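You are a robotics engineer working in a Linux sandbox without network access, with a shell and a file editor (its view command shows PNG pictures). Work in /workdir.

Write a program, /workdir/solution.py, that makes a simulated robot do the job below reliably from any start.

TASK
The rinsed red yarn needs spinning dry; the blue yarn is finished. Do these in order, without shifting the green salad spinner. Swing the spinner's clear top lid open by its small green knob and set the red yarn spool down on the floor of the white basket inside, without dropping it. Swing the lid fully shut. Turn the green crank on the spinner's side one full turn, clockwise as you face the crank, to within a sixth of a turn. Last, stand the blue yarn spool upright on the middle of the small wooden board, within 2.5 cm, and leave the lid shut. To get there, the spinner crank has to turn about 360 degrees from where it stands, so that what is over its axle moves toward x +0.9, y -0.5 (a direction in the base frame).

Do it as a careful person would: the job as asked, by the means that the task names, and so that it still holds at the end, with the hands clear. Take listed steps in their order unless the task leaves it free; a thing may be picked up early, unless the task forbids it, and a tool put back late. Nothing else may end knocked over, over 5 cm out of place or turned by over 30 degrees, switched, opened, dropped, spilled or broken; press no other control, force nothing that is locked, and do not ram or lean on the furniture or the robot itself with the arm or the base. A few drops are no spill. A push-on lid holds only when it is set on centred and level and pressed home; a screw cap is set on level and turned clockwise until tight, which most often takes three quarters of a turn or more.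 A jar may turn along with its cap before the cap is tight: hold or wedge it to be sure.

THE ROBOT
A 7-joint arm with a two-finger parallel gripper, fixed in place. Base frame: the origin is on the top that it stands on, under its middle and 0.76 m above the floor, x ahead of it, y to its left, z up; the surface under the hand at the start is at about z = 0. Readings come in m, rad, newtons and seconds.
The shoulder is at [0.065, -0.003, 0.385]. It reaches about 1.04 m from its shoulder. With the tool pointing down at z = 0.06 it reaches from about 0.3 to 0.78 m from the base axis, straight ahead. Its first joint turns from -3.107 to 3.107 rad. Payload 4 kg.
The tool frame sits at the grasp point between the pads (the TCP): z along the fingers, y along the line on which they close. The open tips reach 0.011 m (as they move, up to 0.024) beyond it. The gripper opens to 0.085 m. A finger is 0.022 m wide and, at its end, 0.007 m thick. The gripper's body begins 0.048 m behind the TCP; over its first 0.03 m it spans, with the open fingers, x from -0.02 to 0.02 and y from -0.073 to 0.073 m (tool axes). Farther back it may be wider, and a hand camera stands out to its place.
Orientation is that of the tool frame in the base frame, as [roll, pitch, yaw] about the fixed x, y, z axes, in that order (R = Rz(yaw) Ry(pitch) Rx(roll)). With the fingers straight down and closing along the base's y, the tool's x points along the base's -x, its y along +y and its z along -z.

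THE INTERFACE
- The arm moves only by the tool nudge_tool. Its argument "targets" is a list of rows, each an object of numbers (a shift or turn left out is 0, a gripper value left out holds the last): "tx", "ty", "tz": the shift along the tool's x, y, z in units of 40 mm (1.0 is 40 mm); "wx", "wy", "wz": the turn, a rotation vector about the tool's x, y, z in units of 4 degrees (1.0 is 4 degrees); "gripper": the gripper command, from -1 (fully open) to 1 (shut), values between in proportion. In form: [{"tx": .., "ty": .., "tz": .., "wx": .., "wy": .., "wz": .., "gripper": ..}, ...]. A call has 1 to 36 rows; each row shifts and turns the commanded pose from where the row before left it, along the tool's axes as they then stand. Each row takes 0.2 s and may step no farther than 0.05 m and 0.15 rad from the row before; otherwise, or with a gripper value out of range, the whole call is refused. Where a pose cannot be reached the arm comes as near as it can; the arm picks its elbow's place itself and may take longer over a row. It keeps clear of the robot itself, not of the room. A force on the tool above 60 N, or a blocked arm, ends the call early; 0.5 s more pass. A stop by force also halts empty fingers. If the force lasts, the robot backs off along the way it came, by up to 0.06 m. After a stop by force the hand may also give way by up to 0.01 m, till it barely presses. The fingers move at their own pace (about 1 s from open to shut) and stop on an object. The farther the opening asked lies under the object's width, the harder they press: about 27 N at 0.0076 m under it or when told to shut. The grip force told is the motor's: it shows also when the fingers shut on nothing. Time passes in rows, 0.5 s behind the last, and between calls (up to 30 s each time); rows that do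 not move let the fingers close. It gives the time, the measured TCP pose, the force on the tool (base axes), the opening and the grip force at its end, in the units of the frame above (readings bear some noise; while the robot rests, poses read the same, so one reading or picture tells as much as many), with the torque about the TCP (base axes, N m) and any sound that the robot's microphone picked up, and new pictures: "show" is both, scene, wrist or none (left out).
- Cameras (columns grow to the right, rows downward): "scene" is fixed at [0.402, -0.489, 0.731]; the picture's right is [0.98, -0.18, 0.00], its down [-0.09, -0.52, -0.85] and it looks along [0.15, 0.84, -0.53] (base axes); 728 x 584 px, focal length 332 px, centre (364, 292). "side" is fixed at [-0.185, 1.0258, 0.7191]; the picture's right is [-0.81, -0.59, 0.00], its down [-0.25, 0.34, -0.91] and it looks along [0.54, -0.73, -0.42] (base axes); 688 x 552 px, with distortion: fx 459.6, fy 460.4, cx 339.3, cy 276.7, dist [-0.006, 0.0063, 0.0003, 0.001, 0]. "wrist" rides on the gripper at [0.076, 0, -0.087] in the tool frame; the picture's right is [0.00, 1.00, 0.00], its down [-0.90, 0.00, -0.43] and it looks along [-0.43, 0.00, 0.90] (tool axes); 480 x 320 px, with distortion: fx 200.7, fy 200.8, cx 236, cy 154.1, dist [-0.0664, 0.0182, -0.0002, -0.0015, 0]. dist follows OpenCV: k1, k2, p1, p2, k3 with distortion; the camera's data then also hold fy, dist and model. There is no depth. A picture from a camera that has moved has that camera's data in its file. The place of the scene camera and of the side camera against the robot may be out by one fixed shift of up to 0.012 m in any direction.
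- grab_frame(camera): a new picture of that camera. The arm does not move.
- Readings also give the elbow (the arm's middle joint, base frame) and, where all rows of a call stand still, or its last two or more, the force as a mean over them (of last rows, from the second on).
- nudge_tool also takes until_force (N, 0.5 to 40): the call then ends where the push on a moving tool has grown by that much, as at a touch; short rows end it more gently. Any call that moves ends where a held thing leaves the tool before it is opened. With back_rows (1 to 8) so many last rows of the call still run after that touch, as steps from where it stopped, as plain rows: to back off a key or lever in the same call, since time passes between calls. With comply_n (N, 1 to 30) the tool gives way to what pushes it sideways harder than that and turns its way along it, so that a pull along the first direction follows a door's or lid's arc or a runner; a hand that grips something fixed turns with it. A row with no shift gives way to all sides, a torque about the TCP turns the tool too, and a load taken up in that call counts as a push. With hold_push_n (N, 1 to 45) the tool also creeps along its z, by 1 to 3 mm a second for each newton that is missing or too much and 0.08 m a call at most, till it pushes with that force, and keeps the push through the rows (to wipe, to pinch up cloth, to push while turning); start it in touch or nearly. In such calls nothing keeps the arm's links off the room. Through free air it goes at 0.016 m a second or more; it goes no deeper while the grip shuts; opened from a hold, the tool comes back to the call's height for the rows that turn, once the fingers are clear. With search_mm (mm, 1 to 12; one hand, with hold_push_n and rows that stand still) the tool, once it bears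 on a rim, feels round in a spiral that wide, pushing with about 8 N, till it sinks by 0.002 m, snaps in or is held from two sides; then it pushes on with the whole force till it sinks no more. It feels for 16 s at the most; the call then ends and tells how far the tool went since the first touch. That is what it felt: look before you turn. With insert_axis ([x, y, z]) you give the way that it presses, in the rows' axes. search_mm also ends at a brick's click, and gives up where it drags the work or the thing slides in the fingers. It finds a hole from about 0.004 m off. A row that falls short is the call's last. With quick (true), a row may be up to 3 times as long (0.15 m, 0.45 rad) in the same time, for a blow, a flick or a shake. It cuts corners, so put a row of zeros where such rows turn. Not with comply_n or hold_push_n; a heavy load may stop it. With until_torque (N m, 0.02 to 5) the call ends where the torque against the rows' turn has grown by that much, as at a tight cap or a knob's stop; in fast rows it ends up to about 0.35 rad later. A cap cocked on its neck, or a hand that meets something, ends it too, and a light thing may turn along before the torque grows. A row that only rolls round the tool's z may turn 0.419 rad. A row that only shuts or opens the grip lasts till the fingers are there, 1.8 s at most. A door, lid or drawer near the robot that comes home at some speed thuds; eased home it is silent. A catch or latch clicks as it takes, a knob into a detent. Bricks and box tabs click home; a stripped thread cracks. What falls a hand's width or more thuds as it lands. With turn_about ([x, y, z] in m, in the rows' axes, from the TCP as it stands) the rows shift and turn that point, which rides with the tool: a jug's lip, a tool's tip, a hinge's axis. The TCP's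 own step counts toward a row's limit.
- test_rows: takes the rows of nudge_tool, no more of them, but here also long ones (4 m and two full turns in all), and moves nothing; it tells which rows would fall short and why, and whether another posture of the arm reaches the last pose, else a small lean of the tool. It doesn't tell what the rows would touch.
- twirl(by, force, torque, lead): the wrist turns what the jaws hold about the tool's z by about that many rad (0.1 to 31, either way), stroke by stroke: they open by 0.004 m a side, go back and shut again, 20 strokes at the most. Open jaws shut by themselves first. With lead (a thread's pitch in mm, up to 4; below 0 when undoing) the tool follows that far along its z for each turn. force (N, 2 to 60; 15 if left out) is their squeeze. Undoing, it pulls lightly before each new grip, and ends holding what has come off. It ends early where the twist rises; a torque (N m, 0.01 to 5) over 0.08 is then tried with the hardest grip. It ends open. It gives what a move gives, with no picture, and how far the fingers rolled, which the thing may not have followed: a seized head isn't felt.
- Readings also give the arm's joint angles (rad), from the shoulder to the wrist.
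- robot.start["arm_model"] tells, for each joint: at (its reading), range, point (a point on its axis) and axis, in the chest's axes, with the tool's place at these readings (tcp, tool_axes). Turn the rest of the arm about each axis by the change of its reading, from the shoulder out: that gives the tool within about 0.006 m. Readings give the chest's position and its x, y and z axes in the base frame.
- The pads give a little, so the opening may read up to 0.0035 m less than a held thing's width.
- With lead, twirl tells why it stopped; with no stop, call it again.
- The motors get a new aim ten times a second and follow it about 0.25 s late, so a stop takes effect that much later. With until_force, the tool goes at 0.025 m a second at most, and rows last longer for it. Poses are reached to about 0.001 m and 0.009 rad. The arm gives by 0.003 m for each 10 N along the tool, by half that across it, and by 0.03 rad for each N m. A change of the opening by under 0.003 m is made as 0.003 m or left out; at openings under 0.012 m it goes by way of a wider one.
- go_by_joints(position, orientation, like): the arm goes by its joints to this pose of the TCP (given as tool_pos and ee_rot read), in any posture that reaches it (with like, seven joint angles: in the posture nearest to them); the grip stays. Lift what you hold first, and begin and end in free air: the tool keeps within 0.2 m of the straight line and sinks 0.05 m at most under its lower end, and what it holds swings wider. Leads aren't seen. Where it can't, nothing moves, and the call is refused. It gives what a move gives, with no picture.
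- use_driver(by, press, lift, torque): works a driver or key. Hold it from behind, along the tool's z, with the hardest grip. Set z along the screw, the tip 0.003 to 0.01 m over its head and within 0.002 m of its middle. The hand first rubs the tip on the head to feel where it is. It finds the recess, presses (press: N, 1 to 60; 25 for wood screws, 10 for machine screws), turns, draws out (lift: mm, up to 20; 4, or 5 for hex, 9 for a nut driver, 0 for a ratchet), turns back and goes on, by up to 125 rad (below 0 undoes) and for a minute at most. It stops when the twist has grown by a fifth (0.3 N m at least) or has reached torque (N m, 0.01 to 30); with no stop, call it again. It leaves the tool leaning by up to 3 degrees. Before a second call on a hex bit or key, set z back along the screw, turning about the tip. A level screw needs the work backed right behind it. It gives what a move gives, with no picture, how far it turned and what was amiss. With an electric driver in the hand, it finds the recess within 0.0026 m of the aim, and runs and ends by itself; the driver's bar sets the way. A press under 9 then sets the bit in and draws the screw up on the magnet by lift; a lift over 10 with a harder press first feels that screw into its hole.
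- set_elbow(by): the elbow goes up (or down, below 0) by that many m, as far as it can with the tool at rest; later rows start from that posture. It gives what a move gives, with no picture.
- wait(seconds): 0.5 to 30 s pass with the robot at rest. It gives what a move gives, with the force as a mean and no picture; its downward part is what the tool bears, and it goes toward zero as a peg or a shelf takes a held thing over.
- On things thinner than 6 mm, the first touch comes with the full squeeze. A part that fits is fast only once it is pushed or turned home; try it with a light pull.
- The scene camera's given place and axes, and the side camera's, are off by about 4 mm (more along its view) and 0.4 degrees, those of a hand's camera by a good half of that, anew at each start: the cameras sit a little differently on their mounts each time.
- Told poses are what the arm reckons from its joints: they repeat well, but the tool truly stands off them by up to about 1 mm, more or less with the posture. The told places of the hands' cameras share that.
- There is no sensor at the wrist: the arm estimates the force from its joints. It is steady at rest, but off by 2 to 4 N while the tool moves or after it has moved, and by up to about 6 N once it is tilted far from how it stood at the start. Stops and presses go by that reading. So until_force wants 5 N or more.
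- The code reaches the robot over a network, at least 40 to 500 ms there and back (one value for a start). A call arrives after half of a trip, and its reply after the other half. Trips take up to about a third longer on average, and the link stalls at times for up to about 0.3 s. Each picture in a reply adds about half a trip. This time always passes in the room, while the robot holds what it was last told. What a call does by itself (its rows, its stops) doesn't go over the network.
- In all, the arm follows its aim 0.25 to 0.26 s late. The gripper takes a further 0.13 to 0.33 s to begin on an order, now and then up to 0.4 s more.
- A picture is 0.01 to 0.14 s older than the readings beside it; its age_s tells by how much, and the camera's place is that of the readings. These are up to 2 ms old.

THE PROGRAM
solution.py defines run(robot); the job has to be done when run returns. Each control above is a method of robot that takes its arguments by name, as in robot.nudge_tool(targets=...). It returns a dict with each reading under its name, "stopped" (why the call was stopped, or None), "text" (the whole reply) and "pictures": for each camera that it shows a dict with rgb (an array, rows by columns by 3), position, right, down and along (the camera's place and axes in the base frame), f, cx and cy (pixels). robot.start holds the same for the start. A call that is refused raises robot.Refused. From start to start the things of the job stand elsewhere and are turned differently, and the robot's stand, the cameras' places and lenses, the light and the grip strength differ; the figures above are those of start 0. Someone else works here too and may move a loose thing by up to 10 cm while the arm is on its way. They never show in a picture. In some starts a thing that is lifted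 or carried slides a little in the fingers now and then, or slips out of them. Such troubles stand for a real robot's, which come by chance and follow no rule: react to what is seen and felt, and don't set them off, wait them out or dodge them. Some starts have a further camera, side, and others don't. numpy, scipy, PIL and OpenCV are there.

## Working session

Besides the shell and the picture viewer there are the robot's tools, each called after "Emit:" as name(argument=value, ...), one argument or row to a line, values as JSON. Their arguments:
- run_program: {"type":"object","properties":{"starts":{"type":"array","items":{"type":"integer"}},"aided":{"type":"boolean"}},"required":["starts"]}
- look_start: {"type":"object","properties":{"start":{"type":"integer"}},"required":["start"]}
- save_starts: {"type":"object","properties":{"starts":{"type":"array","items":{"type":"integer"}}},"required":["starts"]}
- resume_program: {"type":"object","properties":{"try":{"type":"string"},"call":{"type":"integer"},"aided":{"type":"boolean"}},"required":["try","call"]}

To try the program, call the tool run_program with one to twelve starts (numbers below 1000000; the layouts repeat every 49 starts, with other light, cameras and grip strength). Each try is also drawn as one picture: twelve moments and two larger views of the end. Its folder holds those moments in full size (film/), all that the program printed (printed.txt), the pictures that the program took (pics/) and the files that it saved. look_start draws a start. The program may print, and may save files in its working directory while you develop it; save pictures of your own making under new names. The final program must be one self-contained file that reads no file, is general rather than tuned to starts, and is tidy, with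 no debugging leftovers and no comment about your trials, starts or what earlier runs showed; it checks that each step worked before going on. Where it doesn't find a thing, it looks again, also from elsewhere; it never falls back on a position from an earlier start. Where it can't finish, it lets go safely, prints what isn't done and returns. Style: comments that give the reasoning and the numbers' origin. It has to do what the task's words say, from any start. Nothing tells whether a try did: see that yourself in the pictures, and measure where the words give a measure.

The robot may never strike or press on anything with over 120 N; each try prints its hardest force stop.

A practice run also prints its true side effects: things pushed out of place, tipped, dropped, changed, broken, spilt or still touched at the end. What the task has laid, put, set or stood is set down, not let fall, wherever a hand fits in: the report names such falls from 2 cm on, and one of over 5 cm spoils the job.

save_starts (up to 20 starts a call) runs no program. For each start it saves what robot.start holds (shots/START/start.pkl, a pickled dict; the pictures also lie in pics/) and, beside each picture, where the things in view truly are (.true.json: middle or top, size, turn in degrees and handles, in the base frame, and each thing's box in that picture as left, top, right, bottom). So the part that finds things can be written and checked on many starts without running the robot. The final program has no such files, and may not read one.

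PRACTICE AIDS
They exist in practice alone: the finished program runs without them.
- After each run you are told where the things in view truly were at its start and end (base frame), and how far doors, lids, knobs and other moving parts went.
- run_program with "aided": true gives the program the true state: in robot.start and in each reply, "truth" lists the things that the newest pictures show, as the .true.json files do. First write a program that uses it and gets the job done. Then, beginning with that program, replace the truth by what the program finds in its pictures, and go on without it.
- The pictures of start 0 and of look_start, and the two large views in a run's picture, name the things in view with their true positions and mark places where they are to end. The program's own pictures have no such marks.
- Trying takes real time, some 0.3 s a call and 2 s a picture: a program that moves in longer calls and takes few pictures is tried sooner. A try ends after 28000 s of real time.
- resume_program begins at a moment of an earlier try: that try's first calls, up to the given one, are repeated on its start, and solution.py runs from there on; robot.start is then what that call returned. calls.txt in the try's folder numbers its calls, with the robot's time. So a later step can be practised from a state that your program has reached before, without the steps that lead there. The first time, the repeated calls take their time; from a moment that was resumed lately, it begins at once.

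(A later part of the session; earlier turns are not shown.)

```bash
cd /workdir && ls && wc -l src/*.py solution.py && cat build.sh && tail -30 solution.py
```

```text
__pycache__
build.sh
common.py
dev
mont.py
old
pics
runs
shots
solution.py
src
start0
tab.py
   183 src/p1_head.py
   279 src/p2_plan.py
   230 src/p3_ways.py
    69 src/p4_hand.py
   140 src/p5_eyes.py
   189 src/p6_find.py
   292 src/p7_job.py
  1487 solution.py
  2869 total
#!/bin/bash
cd /workdir; python - "$1" <<'P'
import glob,sys
parts=[open(f).read().strip('\n') for f in sorted(glob.glob('src/p*.py'))]
if sys.argv[1]=='spy': parts.append(open('dev/spy.py').read().strip('\n'))
open('solution.py','w').write('\n\n\n'.join(parts)+'\n')
P
python -m py_compile solution.py && wc -l solution.py
        if name and 'drop0 '+name in job.todo:
            job.todo.remove('drop0 '+name); drop(); return False
        if name and 'drop1 '+name in job.todo:
            job.todo.remove('drop1 '+name); q=postures[0]+0.25*(postures[1]-postures[0]); go(arm,np.array([postures[0],q]),arm.pose(q)); drop(); return False
        if name and 'drop2 '+name in job.todo:
            job.todo.remove('drop2 '+name); go(arm,postures,goal); drop(); return False
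        return go(arm,postures,goal)
    self.hand.go=newgo
    follow=self.hand.follow
    def newfollow(poses,step,*a,**k):
        name=job.carried and job.carried.split()[0]
        if name and step==0.002 and 'drop3 '+name in job.todo:
            job.todo.remove('drop3 '+name); log('INJECT drop',name); job.hand.grip(0.085); follow([back(job.hand.pose,0.06)],0.01); job.hand.grip(0); return False
        return follow(poses,step,*a,**k)
    self.hand.follow=newfollow
Job.__init__=__init__
_approach=Job.approach
def approach(self,make_plan,landmark):
    w=self.world; key='move '+landmark.split()[0]
    if key in self.todo:
        self.todo.remove(key)
        for _ in range(200):
            d=0.1*ring(1,0,360)[RANDOM.integers(360)]; p=origin(w.things[landmark])+d
            if all(norm((p-origin(t))[:2])>(0.26 if n=='spinner' else 0.13) for n,t in w.things.items() if n!=landmark) and norm(p[:2])<0.8: break
        log('INJECT move',landmark,d); w.things[landmark]=shift(d)@w.things[landmark]
    key='slide '+(self.carried or 'x').split()[0]
    if key in self.todo:
        self.todo.remove(key); log('INJECT slide'); w.held=shift([0.004,0,-0.008])@turn(Y,8*DEG)@w.held
    return _approach(self,make_plan,landmark)
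Job.approach=approach
```

```bash
cd /workdir && cat src/p1_head.py src/p2_plan.py
```

```text
"""Salad spinner job: open the lid, load the red spool, shut, crank once, shelve the blue spool.

The things are found by fitting their known shapes to outlines in the pictures.  The spinner
slides under a push of 2 to 4 N, which is less than the arm can feel, so every motion is planned
against a model of the arm and of the table, and each step is checked before the next begins.
Lengths are in m, angles in rad, and poses are 4 x 4 matrices (or arrays of them).
"""
import itertools
from collections import namedtuple

import cv2
import numpy as np
from scipy.ndimage import map_coordinates
from scipy.optimize import least_squares
from scipy.sparse.csgraph import dijkstra
from scipy.spatial.transform import Rotation

X, Y, Z = np.eye(3)
DEG = np.pi / 180
RANDOM = np.random.default_rng(0)       # shared, so that a search that is repeated tries new ways

# The spinner in its own frame: origin on the table under its axis, x towards the crank, y towards
# the hinge.  All sizes of things are those of their outlines in the pictures.
WALL_RADIUS, RIM_HEIGHT, LID_TOP = 0.128, 0.243, 0.250
BASKET_RADIUS, BASKET_FLOOR = 0.098, 0.119
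HINGE = np.array([0.0, 0.1355, 0.244])
KNOB_END, KNOB_RADIUS, KNOB_LENGTH = np.array([0.0, -0.0895, 0.274]), 0.013, 0.024
AXLE = np.array([0.0, 0.0, 0.094])
HANDLE_END, HANDLE_RADIUS, HANDLE_LENGTH = np.array([0.217, 0.0, 0.029]), 0.011, 0.062
SPOOL_RADIUS, SPOOL_HALF, YARN_RADIUS, FLANGE = 0.030, 0.045, 0.027, 0.006
BOARD_HALF, BOARD_TOP = (0.090, 0.055), 0.012
FULL_OPENING = 0.085


class Setback(Exception):
    """An attempt at a step has failed; the message says how."""


class NoRoom(Setback):
    """No way has been found for the arm; it has not moved."""


def need(condition, otherwise):
    if not condition:
        raise Setback(otherwise)


# ----------------------------------------------------------------------------------- geometry

def norm(v):
    return np.sqrt(np.einsum("...i,...i", v, v))


def shift(vector):
    pose = np.zeros(np.shape(vector)[:-1] + (4, 4)) + np.eye(4)
    pose[..., :3, 3] = vector
    return pose


def slide(axis, length):
    return shift(np.multiply.outer(length, axis))


def cross_matrix(axis):
    return np.pad(np.cross(np.eye(3), axis), (0, 1))


def turn(axis, angle):
    cross, angle = cross_matrix(axis), np.asarray(angle, float)[..., None, None]
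    return np.eye(4) + np.sin(angle) * cross + (1 - np.cos(angle)) * (cross @ cross)


# Fingers straight down, closing along y, camera towards -x.
DOWN = turn(Y, np.pi)


def twist(six):
    """The pose given by a shift and a rotation vector."""
    pose = shift(six[..., :3])
    pose[..., :3, :3] = Rotation.from_rotvec(six[..., 3:]).as_matrix()
    return pose


def between(first, second):
    """The shift and rotation vector that lead from one pose to another, in the first's axes."""
    step = np.linalg.inv(first) @ second
    return np.concatenate([origin(step), Rotation.from_matrix(step[..., :3, :3]).as_rotvec()], -1)


def near(first, second, length, angle):
    miss = between(first, second)
    return norm(miss[:3]) < length and norm(miss[3:]) < angle


def line(first, second, count):
    return first @ twist(np.linspace(0, 1, count)[:, None] * between(first, second))


def tool_pose(reply):
    return twist(np.r_[reply["tool_pos"], Rotation.from_euler("xyz", reply["ee_rot"]).as_rotvec()])


def camera_pose(picture):
    pose = shift(picture["position"])
    pose[:3, :3] = np.transpose([picture[axis] for axis in ("right", "down", "along")])
    return pose


def origin(pose):
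    return pose[..., :3, 3]


def place(pose, points):
    return points @ np.swapaxes(pose[..., :3, :3], -1, -2) + origin(pose)[..., None, :]


def local(pose, points):
    return (points - origin(pose)[..., None, :]) @ pose[..., :3, :3]


def swing(pivot, angle):
    """Lid and crank both turn about the spinner's -x: the lid opens, the crank goes clockwise."""
    return shift(pivot) @ turn(-X, angle) @ shift(-pivot)


def knob_pose(angle):
    """Knob and handle have their origin at their free end, and z out along their axis."""
    return swing(HINGE, angle) @ shift(KNOB_END)


def handle_pose(angle):
    return swing(AXLE, angle) @ shift(HANDLE_END) @ turn(Y, 90 * DEG)


def ring(radius, z, count=24):
    angle = np.linspace(0, 2 * np.pi, count, endpoint=False)
    return np.stack([radius * np.cos(angle), radius * np.sin(angle), np.full(count, z)], 1)


def cylinder(radius, bottom, top):
    return np.vstack([ring(radius, bottom), ring(radius, top)])


def box(xs, ys, zs):
    return np.array(list(itertools.product(xs, ys, zs)), float)


def outside(*excess):
    """Signed distance from a box or cylinder, given how far a point exceeds each of its bounds."""
    deepest = np.maximum.reduce(excess)
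    return np.where(deepest < 0, deepest, np.sqrt(sum(np.maximum(e, 0) ** 2 for e in excess)))


def past(value, low, high):
    return abs(value - (low + high) / 2) - (high - low) / 2


def from_box(p, *spans):
    return outside(*(past(p[..., i], *span) for i, span in enumerate(spans)))


def from_cylinder(p, radius, bottom, top):
    return outside(norm(p[..., :2]) - radius, past(p[..., 2], bottom, top))


def search(cost, low, high, count=1500, widest=np.inf):
    """The parameters within bounds with the least cost, and that cost.

    It tries count random samples, then ever closer ones round the best so far, starting within
    a tenth of each range or of widest.
    """
    low, high = np.array(low, float), np.array(high, float)
    samples = RANDOM.uniform(low, high, (count, len(low)))
    kept, costs = np.empty((0, len(low))), np.empty(0)
    for spread, keep in ((0.1, 60), (0.06, 40), (0.04, 20), (0.02, 10), (0.01, 5), (0, 1)):
        batches = np.array_split(samples, 1 + len(samples) // 1000)
        costs = np.concatenate([costs] + [cost(*batch.T[..., None]) for batch in batches])
        kept = np.vstack([kept, samples])
        order = costs.argsort()[:keep]
        kept, costs = kept[order], costs[order]
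        samples = RANDOM.normal(RANDOM.choice(kept, min(count // 6, 1500)),
                                spread * np.minimum(high - low, widest)).clip(low, high)
    return kept[0], costs[0]
# ------------------------------------------------------------------- model of the arm and table

def finger_tip(opening):
    """How far the tips reach past the TCP: they swing on links 0.0575 long as they close."""
    return 0.011 + np.sqrt(0.0575 ** 2 - (0.037 - (FULL_OPENING - opening) / 2) ** 2) - 0.044


def hand_spheres(opening):
    """Spheres (x, y, z, radius) in the tool frame that cover the hand, as the pictures show it."""
    face, tip = opening / 2, finger_tip(opening)
    inner, outer = np.array([face + 0.007, tip - 0.044]), np.array([face + 0.026, tip - 0.051])
    root, knuckle = np.array([0.013, -0.078]), np.array([0.060, -0.080])
    links = (inner, outer, (inner + root) / 2, (outer + knuckle) / 2, knuckle)
    finger = np.array([(x, face + 0.0065, tip - back, 0.0065) for back in (0.006, 0.018, 0.031)
                       for x in (-0.005, 0.005)]
                      + [(x, y, z, 0.009) for y, z in links for x in (-0.011, 0.011)])
    body = ([(0, y, -0.068, 0.020) for y in (-0.01, 0.01)]                      # palm
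            + [(0, y, -0.090, 0.021) for y in (-0.025, 0.025)]
            + [(x, 0, -0.115, 0.015) for x in (-0.025, 0.025)]
            + [(0, 0, z, 0.043) for z in (-0.14, -0.175, -0.21)]                # wrist
            + [(-0.046, 0, z, 0.019) for z in (-0.096, -0.118)]                 # box on the back
            + [(0.085, 0, -0.104, 0.025), (0.052, 0, -0.122, 0.012)]            # camera, stalk
            + [(0.070, y, -0.163, 0.023) for y in (-0.028, 0, 0.028)])          # sensor housing
    return np.vstack([finger, finger * [1, -1, 1, 1], body])


class Arm:
    """The arm's kinematics, and how its controller shares a motion among the seven joints."""

    # The limits lie inside the real ones, and keep off the stretched elbow and the straight wrist,
    # where joints race.
    LOW = np.array([-2.6, -1.2, -2.4, 0.17, -2.85, 0.15, -2.92])
    HIGH = np.array([2.6, 2.1, 2.4, 2.48, 2.85, 2.0, 2.92])
    # At each bending joint the two links lie side by side.  Spheres that cover them, as the
    # pictures show: the joint, mm on along the arm, mm aside along the joint's axis, the radius.
    LINKS = np.array([
        (1, -1, 35, 55), (1, 0, -35, 55), (1, 50, -38, 48), (1, 100, -25, 48), (1, 155, -8, 50),
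        (1, 210, 0, 50), (3, -155, -8, 50), (3, -100, -25, 48), (3, -50, -38, 48), (3, -1, -35, 55),
        (3, 0, 35, 55), (3, 55, 38, 44), (3, 105, 25, 42), (3, 155, 8, 42), (3, 205, 0, 42),
        (5, -55, -12, 42), (5, -1, -20, 45), (5, 0, 20, 45), (5, 55, 12, 42)])
    LEVER = np.array([0.7, 0.7, 0.3, 0.5, 0.25, 0.35, 0.12])       # m that the hand goes per rad

    def __init__(self, start):
        model = start["arm_model"]
        self.at, self.tool = np.array(model["at"]), tool_pose(start)
        self.points = np.array(model["point"]) + start["chest position"]
        self.axes = np.array(model["axis"]) / norm(model["axis"])[:, None]
        crosses = [cross_matrix(axis) for axis in self.axes]
        self.twists = shift(self.points) @ crosses @ shift(-self.points)
        self.shoulder = np.array([*self.points[0, :2], self.points[1, 2]])
        self.lengths = norm(np.diff([*self.points[1::2], origin(self.tool)], axis=0))
        joint, (along, aside, self.radii) = self.LINKS[:, 0], self.LINKS[:, 1:].T / 1000
        self.link = joint - (along < 0)
        # The rolling joints' axes lie along the links, and point back to the base.
        self.centres = (self.points[joint] + aside[:, None] * self.axes[joint]
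                        - along[:, None] * self.axes[np.where(along < 0, joint - 1, joint + 1)])

    def moves(self, q):
        """How each link has moved from where it was at the start."""
        angle, twists = (q - self.at)[..., None, None], self.twists
        moves = np.eye(4) + np.sin(angle) * twists + (1 - np.cos(angle)) * (twists @ twists)
        for joint in range(1, 7):
            moves[..., joint, :, :] = moves[..., joint - 1, :, :] @ moves[..., joint, :, :]
        return moves

    def pose(self, q):
        return self.moves(q)[..., 6, :, :] @ self.tool

    def spheres(self, q, opening):
        """Spheres (x, y, z, radius) that cover the links and the hand."""
        moves, hand = self.moves(q), hand_spheres(opening)
        links = place(moves[..., self.link, :, :], self.centres[:, None])[..., 0, :]
        points = np.concatenate([links, place(moves[..., 6, :, :] @ self.tool, hand[:, :3])], -2)
        radii = np.r_[self.radii, hand[:, 3]]
        return np.concatenate([points, radii[:, None] + 0 * points[..., :1]], -1)

    def from_mount(self, points):
        """Distances from the robot's fixed parts, placed from the shoulder as the pictures show."""
        p = points - self.shoulder
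        return {"plate": from_box(p, (-0.15, 0.06), (-0.135, 0.215), (-0.307, -0.285)),
                "mast": from_cylinder(p - [-0.11, 0.165, 0], 0.028, -0.3, 0.8),
                "column": from_cylinder(p, 0.07, -0.4, 0.07)}

    def step(self, q, goal):
        """Like the controller, goes towards the goal by the least motion of the joints."""
        moves = self.moves(q)
        tool = moves[..., 6, :, :] @ self.tool
        axes = (moves[..., :3, :3] @ self.axes[..., None])[..., 0]
        arms = origin(tool)[..., None, :] - place(moves, self.points[:, None])[..., 0, :]
        rates = np.concatenate([np.cross(axes, arms), axes], -1)
        askew = np.cross(tool[..., :3, :3], goal[..., :3, :3], axis=-2).sum(-1) / 2
        miss = np.concatenate([origin(goal) - origin(tool), askew], -1)
        damped = np.swapaxes(rates, -1, -2) @ rates + 1e-5 * np.eye(6)
        return q + np.clip((rates @ np.linalg.solve(damped, miss[..., None]))[..., 0], -0.6, 0.6)

    def follow(self, q, poses):
        """The postures through which rows along these poses (... x steps x 4 x 4) lead."""
        way = []
        for goal in np.moveaxis(poses, -3, 0):
            q = self.step(self.step(q, goal), goal)
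            # Out of reach, the elbow's angle goes on below zero, so that the search can find back.
            way.append(q - np.eye(7)[3] * self.overreach(goal)[..., None])
        return np.stack(way, -2)

    def wrist(self, pose):
        return origin(pose) - self.lengths[2] * pose[..., :3, 2] - self.shoulder

    def overreach(self, pose):
        return (norm(self.wrist(pose)) > self.lengths[:2].sum()) * 4 * norm(self.wrist(pose))

    def posture(self, pose, q3):
        """Joint angles for tool poses, with the elbow swung aside by joint 3.

        The closed form leaves out the links' small sideways offsets; follow makes up for them.
        """
        (upper, fore, _), wrist = self.lengths, self.wrist(pose)
        stretch = (norm(wrist) ** 2 - upper ** 2 - fore ** 2) / (2 * upper * fore)
        q4 = np.arccos(np.clip(stretch, -1, np.cos(self.LOW[3])))
        out, radius = fore * np.sin(q4), norm(wrist[..., :2])
        aside = np.arcsin(np.clip(out * np.sin(q3) / radius, -1, 1))
        q1 = np.arctan2(wrist[..., 1], wrist[..., 0]) + aside
        q2 = (np.arctan2(radius * np.cos(aside), wrist[..., 2])
              - np.arctan2(out * np.cos(q3), upper + fore * np.cos(q4)))
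        rest = turn(Y, -q4) @ turn(Z, q3) @ turn(Y, -q2) @ turn(Z, -q1) @ pose
        q5 = -np.arctan2(rest[..., 1, 2], rest[..., 0, 2])
        q6 = np.arccos(np.clip(rest[..., 2, 2], -1, 1))
        q7 = np.arctan2(rest[..., 2, 1], rest[..., 2, 0])
        q = np.stack([q1, q2, q3 + 0 * q1, q4, q5, q6, q7], -1)
        return self.follow(q, pose[..., None, :, :])[..., 0, :]


BLOCKED = 100.0


def tightness(room):
    """Sums what it costs to have this much room: under 1 each while there is any, else BLOCKED."""
    return np.where(room > 0, np.exp(-abs(room)), BLOCKED * (1 - room)).sum(-1)


class World:
    """What is known to stand on the table, and what it costs the arm to come near it."""

    def __init__(self, arm):
        self.arm = arm
        self.things = {}            # poses of "spinner", "red spool", "blue spool" and "board"
        self.lid = self.crank = 0.0
        self.held = None            # the pose in the hand of a spool that is being carried

    @property
    def spinner(self):
        return self.things["spinner"]

    @property
    def table(self):
        return origin(self.spinner)[2]

    def layout(self):
        """Points that mark where the things are, the lid included."""
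        marks = {name: origin(pose) for name, pose in self.things.items()}
        return {**marks, "lid": origin(self.spinner @ knob_pose(self.lid))}

    def differs(self, layout):
        """Whether anything has moved by more than the pictures' noise could explain."""
        return any(norm(point - layout.get(name, np.inf)) > 0.015
                   for name, point in self.layout().items())

    def resting(self, name, x, y, yaw, lying):
        """Poses of a thing at rest at these places; a spool may be in the basket or on a board."""
        points = np.stack([x, y, self.table + 0 * x], -1)
        if "spool" in name:
            on_board = self.distances(points + 0.005 * Z, self.lid, self.crank).get("board", 1) < 0
            in_basket = norm(points - origin(self.spinner)) < BASKET_RADIUS
            points[..., 2] += (np.where(in_basket, BASKET_FLOOR, BOARD_TOP * on_board)
                               + np.where(lying, SPOOL_RADIUS, SPOOL_HALF))
        return shift(points) @ turn(Z, yaw) @ turn(Y, lying * 90 * DEG)

    def settled(self, name, pose):
        """The pose at rest that is nearest to the given one."""
        lying = abs(pose[2:3, 2]) < 0.7
        heading = pose[:, 2 if lying[0] else 0]
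        return self.resting(name, *pose[:2, 3:], np.arctan2(heading[1], heading[0]), lying)[0]

    def distances(self, points, lid, crank):
        """Signed distances of points (N x M x 3) from each thing and each part of the spinner."""
        found = {}
        for name, pose in self.things.items():
            p = local(pose, points)
            if name == "board":
                found[name] = from_box(p, *((-h, h) for h in BOARD_HALF), (0, BOARD_TOP))
            elif name != "spinner":
                found[name] = from_cylinder(p, SPOOL_RADIUS, -SPOOL_HALF, SPOOL_HALF)
            else:
                on_lid, on_handle = local(swing(HINGE, lid), p), local(handle_pose(crank), p)
                found.update(
                    table=p[..., 2],
                    bowl=np.maximum(from_cylinder(p, WALL_RADIUS, 0, RIM_HEIGHT),
                                    -from_cylinder(p, BASKET_RADIUS, BASKET_FLOOR, 1)),
                    mat=from_box(p, (-0.135, 0.135), (-0.135, 0.135), (0, 0.012)),
                    hinge=from_box(p, (-0.03, 0.03), (0.12, 0.141), (0.2, LID_TOP)),
                    gear=from_box(p, (0.11, 0.141), (-0.025, 0.025), (0.072, 0.114)),
                    lid=from_cylinder(on_lid, WALL_RADIUS, RIM_HEIGHT, LID_TOP),
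                    knob=from_cylinder(on_lid - KNOB_END, KNOB_RADIUS, -KNOB_LENGTH, 0),
                    crank=from_box(on_handle, (-0.077, 0.01), (-0.012, 0.012), (-0.077, -0.063)),
                    handle=from_cylinder(on_handle, HANDLE_RADIUS, -HANDLE_LENGTH, 0))
        return found

    def gaps(self, q, lid, crank, held, opening=FULL_OPENING, skip=None):
        """The room that each thing leaves to the links, and to the hand with what it holds."""
        spheres = self.arm.spheres(q, opening)
        if held is not None:
            rims = np.vstack([ring(SPOOL_RADIUS - 0.006, z, 8) for z in (-0.039, 0, 0.039)])
            rims = np.insert(place(self.arm.pose(q) @ held, rims), 3, 0.007, -1)
            spheres = np.concatenate([spheres, rims], 1)
        points, radii, links = spheres[..., :3], spheres[0, :, 3], len(Arm.LINKS)
        found = {**self.distances(points, lid, crank), **self.arm.from_mount(points)}
        found.pop(skip, None)
        found["column"][:, :links] = 1          # the links grow out of it
        room = np.stack(list(found.values()), 1) - radii
        return room[..., :links].min(-1), room[..., links:].min(-1)

    def cost(self, q, berth=0.007, lid=None, crank=None, held=None, **state):
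        """Cost of postures (ways x steps x 7); it rises within berth of things and near limits."""
        cost = tightness(np.minimum(q - self.arm.LOW, self.arm.HIGH - q) / 0.1)
        # Only ways within the limits are worth the test for collisions; the others rank behind.
        good = np.broadcast_to((cost < BLOCKED).all(-1, keepdims=True), cost.shape)
        if good.any():
            lid = np.broadcast_to(self.lid if lid is None else lid, cost.shape)[good]
            crank = np.broadcast_to(self.crank if crank is None else crank, cost.shape)[good]
            if held is not None:
                held = np.broadcast_to(held, cost.shape + (4, 4))[good]
            links, hand = self.gaps(q[good], lid, crank, held, **state)
            # The real elbow may be 0.02 from the model's, so the links keep farther off.
            cost[good] += tightness(hand / berth) + 3 * tightness(links / (berth + 0.007))
        return np.where(good, cost, cost + 5 * BLOCKED)

    def way_cost(self, q, *legs):
        """Cost of ways from the postures q along legs, each given as (poses, state of things)."""
        total = 0
        for poses, state in legs:
            way = self.arm.follow(q, poses)
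            cost, q = self.cost(way, **state), way[:, -1]
            flips = (abs(np.diff(way, axis=1)) > 0.9).any((1, 2))
            total += (cost.max(1) + cost.mean(1)) / 2 + BLOCKED * (flips | (cost.max(1) > BLOCKED))
        return total

    def route(self, start, goal, opening):
        """Postures from one to another, with straight legs between that give things a wide berth.

        They are picked among random ones.  Only the legs that lie on the shortest way so far are
        tested, until that way consists of tested legs alone.
        """
        def cost(q):
            return self.cost(q[:, None], 0.03, held=self.held, opening=opening)

        # The arm may have come to rest in touch with something, and has to be let out of that.
        limit, lever = BLOCKED + cost(start[None]).max(), self.arm.LEVER
        for count in (100, 300, 600):
            along = np.clip(RANDOM.uniform(-0.5, 1.5, (count, 1)), 0, 1)
            nodes = RANDOM.normal(start + along * (goal - start),
                                  RANDOM.uniform(0.02, 0.25, (count, 1)) / lever.clip(0.4))
            nodes = np.vstack([start, goal, nodes[cost(nodes)[:, 0].argsort()[:count // 3]]])
            lengths, nearness = norm((nodes[:, None] - nodes) * lever), cost(nodes).clip(0, 3)
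            weights, tested = (lengths + 0.05) * (1 + nearness + nearness.T), set()
            while True:
                total, before = dijkstra(weights, indices=1, return_predecessors=True)
                if np.isinf(total[0]):
                    break
                path = [0]
                while path[-1] != 1:
                    path.append(before[path[-1]])
                untested = set(zip(path, path[1:])) - tested
                if not untested:
                    return nodes[path]
                for i, j in untested:
                    leg = cost(np.linspace(nodes[i], nodes[j], 3 + int(lengths[i, j] / 0.015)))
                    factor = 1 + 3 * leg.mean() if leg.max() < limit else np.inf
                    weights[i, j] = weights[j, i] = (lengths[i, j] + 0.05) * factor
                    tested.update([(i, j), (j, i)])
        raise NoRoom("there is no free way for the arm")
```

```bash
cd /workdir && cat src/p3_ways.py src/p4_hand.py
```

```text
# ------------------------------------------------------------------------------ ways of the hand

# The lid falls back from under 82 degrees and has its stop at 95.
LID_OPEN, LID_STAYS = 92 * DEG, 84 * DEG
# How far back the fingers begin and end their way to knob or handle, and to a spool.
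PART_BACK, SPOOL_BACK = 0.04, 0.10
ANY_ANGLE, ELBOW_SWING = (-np.pi, np.pi), (-1.5, 1.5)

# What the hand swings things by.  The fingers pass over it with 12 or 7 mm to spare on each side.
Lever = namedtuple("Lever", "name moves pose width passing")
KNOB = Lever("knob", "lid", knob_pose, 2 * KNOB_RADIUS, 0.050)
HANDLE = Lever("handle", "crank", handle_pose, 2 * HANDLE_RADIUS, 0.036)

# A plan begins in the posture q.  way() gives the tool's poses from there on as things stand when
# it is called, so that they follow the latest pictures.  outcome is the angle to which a lever is
# swung, or the pose in the hand of a spool that is picked up.
Plan = namedtuple("Plan", "q way outcome")


class Stand:
    """Where a spool is to stand: a point, the leeway about it, and how high the way in starts."""

    def __init__(self, point, leeway, lift):
        self.point, self.leeway, self.lift = point, leeway, lift

    def pose(self, held, roll, dx, dy):
        middle = self.point + SPOOL_HALF * Z + self.leeway * np.stack([dx, dy, 0 * dx], -1)
        return shift(middle) @ turn(Z, roll) @ np.linalg.inv(held)


def grasp(roll, tilt, height, depth):
    """The tool on a cylinder along z: rolled about it and tilted about the closing line.

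    The point at height on the cylinder's axis lies between the pads, depth past the TCP.
    """
    return slide(Z, height) @ turn(Z, roll) @ DOWN @ turn(Y, tilt) @ slide(Z, -depth)


def back(pose, length):
    return pose @ slide(Z, -np.asarray(length))


def above(pose, height):
    return slide(Z, height) @ pose


def best(cost, what, *bounds):
    """The cheapest free way; where a search finds only a tight one or none, it tries harder."""
    found = []
    for count, enough in ((1500, 4), (7500, 8), (40000, BLOCKED)):
        found.append(search(cost, *zip(*bounds), count))
        choice, total = min(found, key=lambda result: result[1])
        if total < enough:
            return choice
    raise NoRoom(f"the arm has no room to {what}")


class Planner:
    """Chooses grips and viewpoints for an arm that is now in a given posture."""

    def __init__(self, world, now):
        self.world, self.arm, self.now = world, world.arm, now

    def begin(self, poses, q3):
        """Postures for a column of poses, and the cost of going there and of the elbow's swing."""
        q = self.arm.posture(poses, q3)[:, 0]
        return q, 0.3 * norm((q - self.now) * self.arm.LEVER) + 0.3 * q3[:, 0] ** 2

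    def plan(self, way, q3, outcome=None):
        return Plan(self.arm.posture(way()[0], q3), way, outcome)

    def stroke(self, lever, holds, goal):
        """Tool poses and angles that swing a lever to the goal, held at evenly spaced holds."""
        now = getattr(self.world, lever.moves)
        angles = now + (goal - now) * np.linspace(0, 1, holds.shape[-3])
        return self.world.spinner @ lever.pose(angles) @ holds, angles

    def stroke_cost(self, lever, holds, goal, q3):
        """Cost of reaching a lever, swinging it, and withdrawing from it."""
        (poses, angles), steps = self.stroke(lever, holds, goal), np.linspace(0, PART_BACK, 3)
        q, cost = self.begin(back(poses[:, :1], PART_BACK), q3)
        passing = {"opening": lever.passing, "skip": lever.name}
        return cost + self.world.way_cost(
            q, (back(poses[:, :1], steps[::-1]), passing),
            (poses, {"opening": lever.width, "skip": lever.name, lever.moves: angles}),
            (back(poses[:, -1:], steps), {**passing, lever.moves: angles[:, -1:]}))

    def stroke_plan(self, lever, holds, goal, q3):
        def way():
            poses, _ = self.stroke(lever, holds, goal)
            return [back(poses[0], PART_BACK), *poses]

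        return self.plan(way, q3, goal)

    def lid(self, opening_it):
        """Plans to swing the lid open or shut by its knob.

        The arm cannot always follow the lid through a quarter turn, so the knob may pivot between
        the pads; that loads the spinner and is kept small.
        """
        def holds(roll, first, last, height, count):
            # With the knob 0.013 past the TCP, the pads' corners stay off the lid at any tilt.
            return grasp(roll, first + (last - first) * np.linspace(0, 1, count), height, 0.013)

        def cost(q3, goal, roll, first, last, height):
            liking = (abs(last - first) + 0.2 * (first ** 2 + last ** 2)
                      + ((height + 0.006) / 0.003) ** 2 + ((goals[1] - goal) / 0.05) ** 2)
            way = holds(roll, first, last, height, 8)
            return liking[:, 0] + self.stroke_cost(KNOB, way, goal, q3)

        goals = (LID_STAYS + 2 * DEG, LID_OPEN) if opening_it else (0, 0)
        q3, goal, *hold = best(cost, "swing the lid", ELBOW_SWING, goals, ANY_ANGLE, (-1.8, 1.8),
                               (-1.8, 1.8), (-0.006, 0))
        return self.stroke_plan(KNOB, holds(*hold, 30), goal, q3)

    def steadying(self, home, end):
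        """The small motion of the spinner (as from between) that the next stroke should allow.

        It takes back what the spinner has crept from its home.  Only where the robot's own plate
        is in the way of the handle does the spinner yield, as little as will do, until it is past.
        """
        handle = np.vstack([ring(HANDLE_RADIUS, z, 8) for z in np.linspace(-HANDLE_LENGTH, 0, 6)])
        path = place(handle_pose(np.linspace(self.world.crank, end, 40)), handle).reshape(-1, 3)

        def moved(x, y, yaw):
            return home @ slide(X, x) @ slide(Y, y) @ turn(Z, yaw)

        def lack(pose):
            return np.maximum(0, 0.004 - self.arm.from_mount(place(pose, path))["plate"].min(-1))

        def cost(x, y, yaw):
            return norm(np.hstack([x, y, 0.06 * yaw])) + 10 * lack(moved(x, y, yaw)[:, 0])

        bounds = np.array([0.025, 0.025, 0.2])
        aim = moved(*search(cost, -bounds, bounds, 600)[0]) if lack(home) else home
        motion = between(self.world.spinner, aim)
        # Under 0.003 at the handle is the pictures' noise; over 0.012 is too much for one stroke.
        travel = norm(origin(twist(motion) @ shift(HANDLE_END)) - HANDLE_END)
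        return motion * (travel > 0.003) * 0.012 / max(travel, 0.012)

    def crank(self, home, end):
        """Plans one stroke of the crank towards the end angle.

        The handle does not spin on its pin, so the hand turns with it and then takes a new grip.
        """
        def holds(goal, roll, tilt, height, count):
            along = np.linspace(0, 1, count)
            handle = handle_pose(now + (goal - now) * along)
            return (np.linalg.inv(handle) @ twist(along[:, None] * motion) @ handle
                    @ grasp(roll, tilt, height, 0.015))

        def cost(q3, goal, roll, tilt, height):
            liking = 3 * (farthest - goal) + 0.4 * ((height + 0.02) / 0.015) ** 2
            way = holds(goal, roll, tilt, height, 5)
            return liking[:, 0] + self.stroke_cost(HANDLE, way, goal, q3)

        # Strokes of up to 60 degrees let the pictures catch an error before it drags the spinner.
        now, motion = self.world.crank, self.steadying(home, end)
        nearest, farthest = np.minimum(end, now + np.array([4, 60]) * DEG)
        q3, goal, *hold = best(cost, "turn the crank", ELBOW_SWING, (nearest, farthest), ANY_ANGLE,
                               (-2.4, 2.4), (-0.03, 0))
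        return self.stroke_plan(HANDLE, holds(goal, *hold, 16), goal, q3)

    def put_cost(self, name, stand, held, q3, *put):
        pose = stand.pose(held, *put)
        q, cost = self.begin(above(pose, stand.lift), q3)
        holding = {"opening": 2 * SPOOL_RADIUS, "held": held, "skip": name}
        return cost + 0.4 * (put[1] ** 2 + put[2] ** 2)[:, 0] + self.world.way_cost(
            q, (above(pose, np.linspace(stand.lift, 0.015, 5)), holding),
            (back(pose, np.linspace(0, SPOOL_BACK, 4)), {"skip": name}))

    def pick(self, name, stand):
        """Plans to take a spool, in a hold in which it can also be set upright on its stand."""
        def hold(flip, roll, tilt, height):
            # Either end of a spool that lies on its side may become its top.
            spool = self.world.things[name] @ turn(X, np.pi * (flip > 0)) @ turn(Z, roll)
            tool = grasp(0, tilt, height, 0.003)
            return spool @ tool, np.linalg.inv(tool)

        def cost(q3, flip, roll, tilt, height, *put):
            pose, held = hold(flip, roll, tilt, height)
            q, total = self.begin(back(pose, SPOOL_BACK), q3)
            total += self.world.way_cost(
                q, (back(pose, np.linspace(SPOOL_BACK, 0, 4)), {"skip": name}),
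                (above(pose, np.array([0.04, 0.08])), {"skip": name}))
            liking = 1.2 * tilt ** 2 + ((height - 0.025) / 0.012) ** 2
            return total + liking[:, 0] + self.put_cost(name, stand, held, *put)

        lying = abs(self.world.things[name][2, 2]) < 0.5
        q3, *choice = best(cost, f"carry the {name}", ELBOW_SWING, (-1, lying), ANY_ANGLE,
                           (-1.3, 1.3), (0.012, 0.032), ELBOW_SWING, ANY_ANGLE, (-1, 1), (-1, 1))
        return self.plan(lambda: back(hold(*choice[:4])[0], [SPOOL_BACK, 0]), q3,
                         hold(*choice[:4])[1])

    def put(self, name, stand):
        """Plans to set the carried spool down; stand() tells where the stand is at the time."""
        world, lift = self.world, stand().lift
        q3, *choice = best(lambda *put: self.put_cost(name, stand(), world.held, *put),
                           f"set the {name} down", ELBOW_SWING, ANY_ANGLE, (-1, 1), (-1, 1))
        return self.plan(lambda: above(stand().pose(world.held, *choice), [lift, 0]), q3)

    def look(self, mount, target, distance, best_slant, earlier):
        """A pose from which the wrist camera sees the target, unlike the earlier poses."""
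        # The fingers fill the lower part of the picture, and a held spool its middle too.
        held = self.world.held
        above_centre = (12 if held is None else 25) * DEG

        def tool(azimuth, slant, roll, reach):
            camera = (shift(target) @ turn(Z, azimuth) @ turn(Y, slant) @ turn(Z, roll) @ DOWN
                      @ slide(Z, -reach) @ turn(X, -above_centre))
            return camera @ np.linalg.inv(mount)

        def cost(q3, azimuth, slant, roll, reach):
            pose = tool(azimuth, slant, roll, reach)
            q, total = self.begin(pose, q3)
            camera = (pose @ mount)[:, 0]
            sight = target + np.linspace(0.1, 1, 12)[:, None] * (origin(camera) - target)[:, None]
            bowl = self.world.distances(sight, self.world.lid, self.world.crank)["bowl"].min(1)
            liking = ((reach - distance) / 0.08) ** 2 + ((slant - best_slant) / 0.3) ** 2
            for other in earlier:
                # Another place gives depth, and another lean shows how the camera sits.
                apart = norm(origin(camera) - origin(other @ mount)) / distance
                lean = norm(pose[:, 0, 2, :3] - other[2, :3])
                total += 4 * np.exp(-apart ** 2 / 0.8) + 2 * np.exp(-lean ** 2 / 0.5)
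            return (total + (liking + self.world.cost(q[:, None], 0.03, held=held))[:, 0]
                    + 3 * np.exp(-np.maximum(bowl, -0.02) / 0.02))

        q3, *choice = best(cost, "look", ELBOW_SWING, ANY_ANGLE, (0, 1.2), ANY_ANGLE,
                           (distance - 0.05, distance + 0.25))
        return tool(*choice), self.arm.posture(tool(*choice), q3)
# ---------------------------------------------------------------------------- moving the robot

class Hand:
    """The robot's controls in terms of tool poses."""

    ROW_UNITS = np.array([0.04] * 3 + [4 * DEG] * 3)
    ROW_KEYS = ("tx", "ty", "tz", "wx", "wy", "wz")

    def __init__(self, robot):
        self.robot = robot
        self.take(robot.start)

    def take(self, reply):
        self.reply, self.opening = reply, reply["opening"]
        self.pose, self.q = tool_pose(reply), np.array(reply["joint angles"])

    def arrived(self, goal):
        return not self.reply["stopped"] and near(self.pose, goal, 0.012, 0.08)

    def follow(self, poses, step, start=None, **options):
        """Goes through the poses in rows of at most step m; tells whether it got to their end.

        Rows count from the robot's last aim.  In free air that is the measured pose; where a grip
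        may have bent the arm, it has to be given as start.
        """
        way = [self.pose if start is None else start]
        for pose in poses:
            six = between(way[-1], pose)
            count = max(norm(six[:3]) / step, norm(six[3:]) / min(7 * step, 0.14))
            way.extend(line(way[-1], pose, 2 + int(count))[1:])
        rows = between(np.array(way[:-1]), np.array(way[1:])) / self.ROW_UNITS
        rows = [dict(zip(self.ROW_KEYS, row)) for row in rows.tolist()]
        for first in range(0, len(rows), 36):
            self.take(self.robot.nudge_tool(targets=rows[first:first + 36], **options))
            if not self.arrived(way[min(first + 36, len(rows))]):
                return False
        return True

    def grip(self, opening):
        if abs(opening - self.opening) > 0.002:
            command = float(np.clip(1 - 2 * opening / FULL_OPENING, -1, 1))
            self.take(self.robot.nudge_tool(targets=[{"gripper": command}]))

    def holds(self, width, slack=0.0035):
        """The pads give by up to 0.0035; on nothing the fingers go on to the opening asked."""
        return width - slack < self.opening < width + 0.003

    def go(self, arm, postures, goal):
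        """Goes straight in joint space through the postures, to end at the goal pose.

        Unlike rows, this decides where the elbow goes.  In pieces of 0.6 rad the tool strays
        too little from a straight line for the robot to take another way.
        """
        way = np.vstack([np.linspace(a, b, 2 + int(abs(b - a)[:6].max() / 0.6))[1:]
                         for a, b in zip(postures, postures[1:])])
        for q, pose in zip(way, [*arm.pose(way[:-1]), goal]):
            angles = Rotation.from_matrix(pose[:3, :3]).as_euler("xyz")
            try:
                self.take(self.robot.go_by_joints(position=origin(pose).tolist(),
                                                  orientation=angles.tolist(), like=q.tolist()))
            except self.robot.Refused:
                # Rows along the same way get through where the robot's own planning gives up.
                self.follow([*arm.pose(np.linspace(self.q, q, 10)[1:-1]), pose], 0.02)
            if not self.arrived(pose):
                return False
        return True

    def pictures(self, *cameras):
        return {name: self.robot.grab_frame(camera=name)["pictures"][name] for name in cameras}
```

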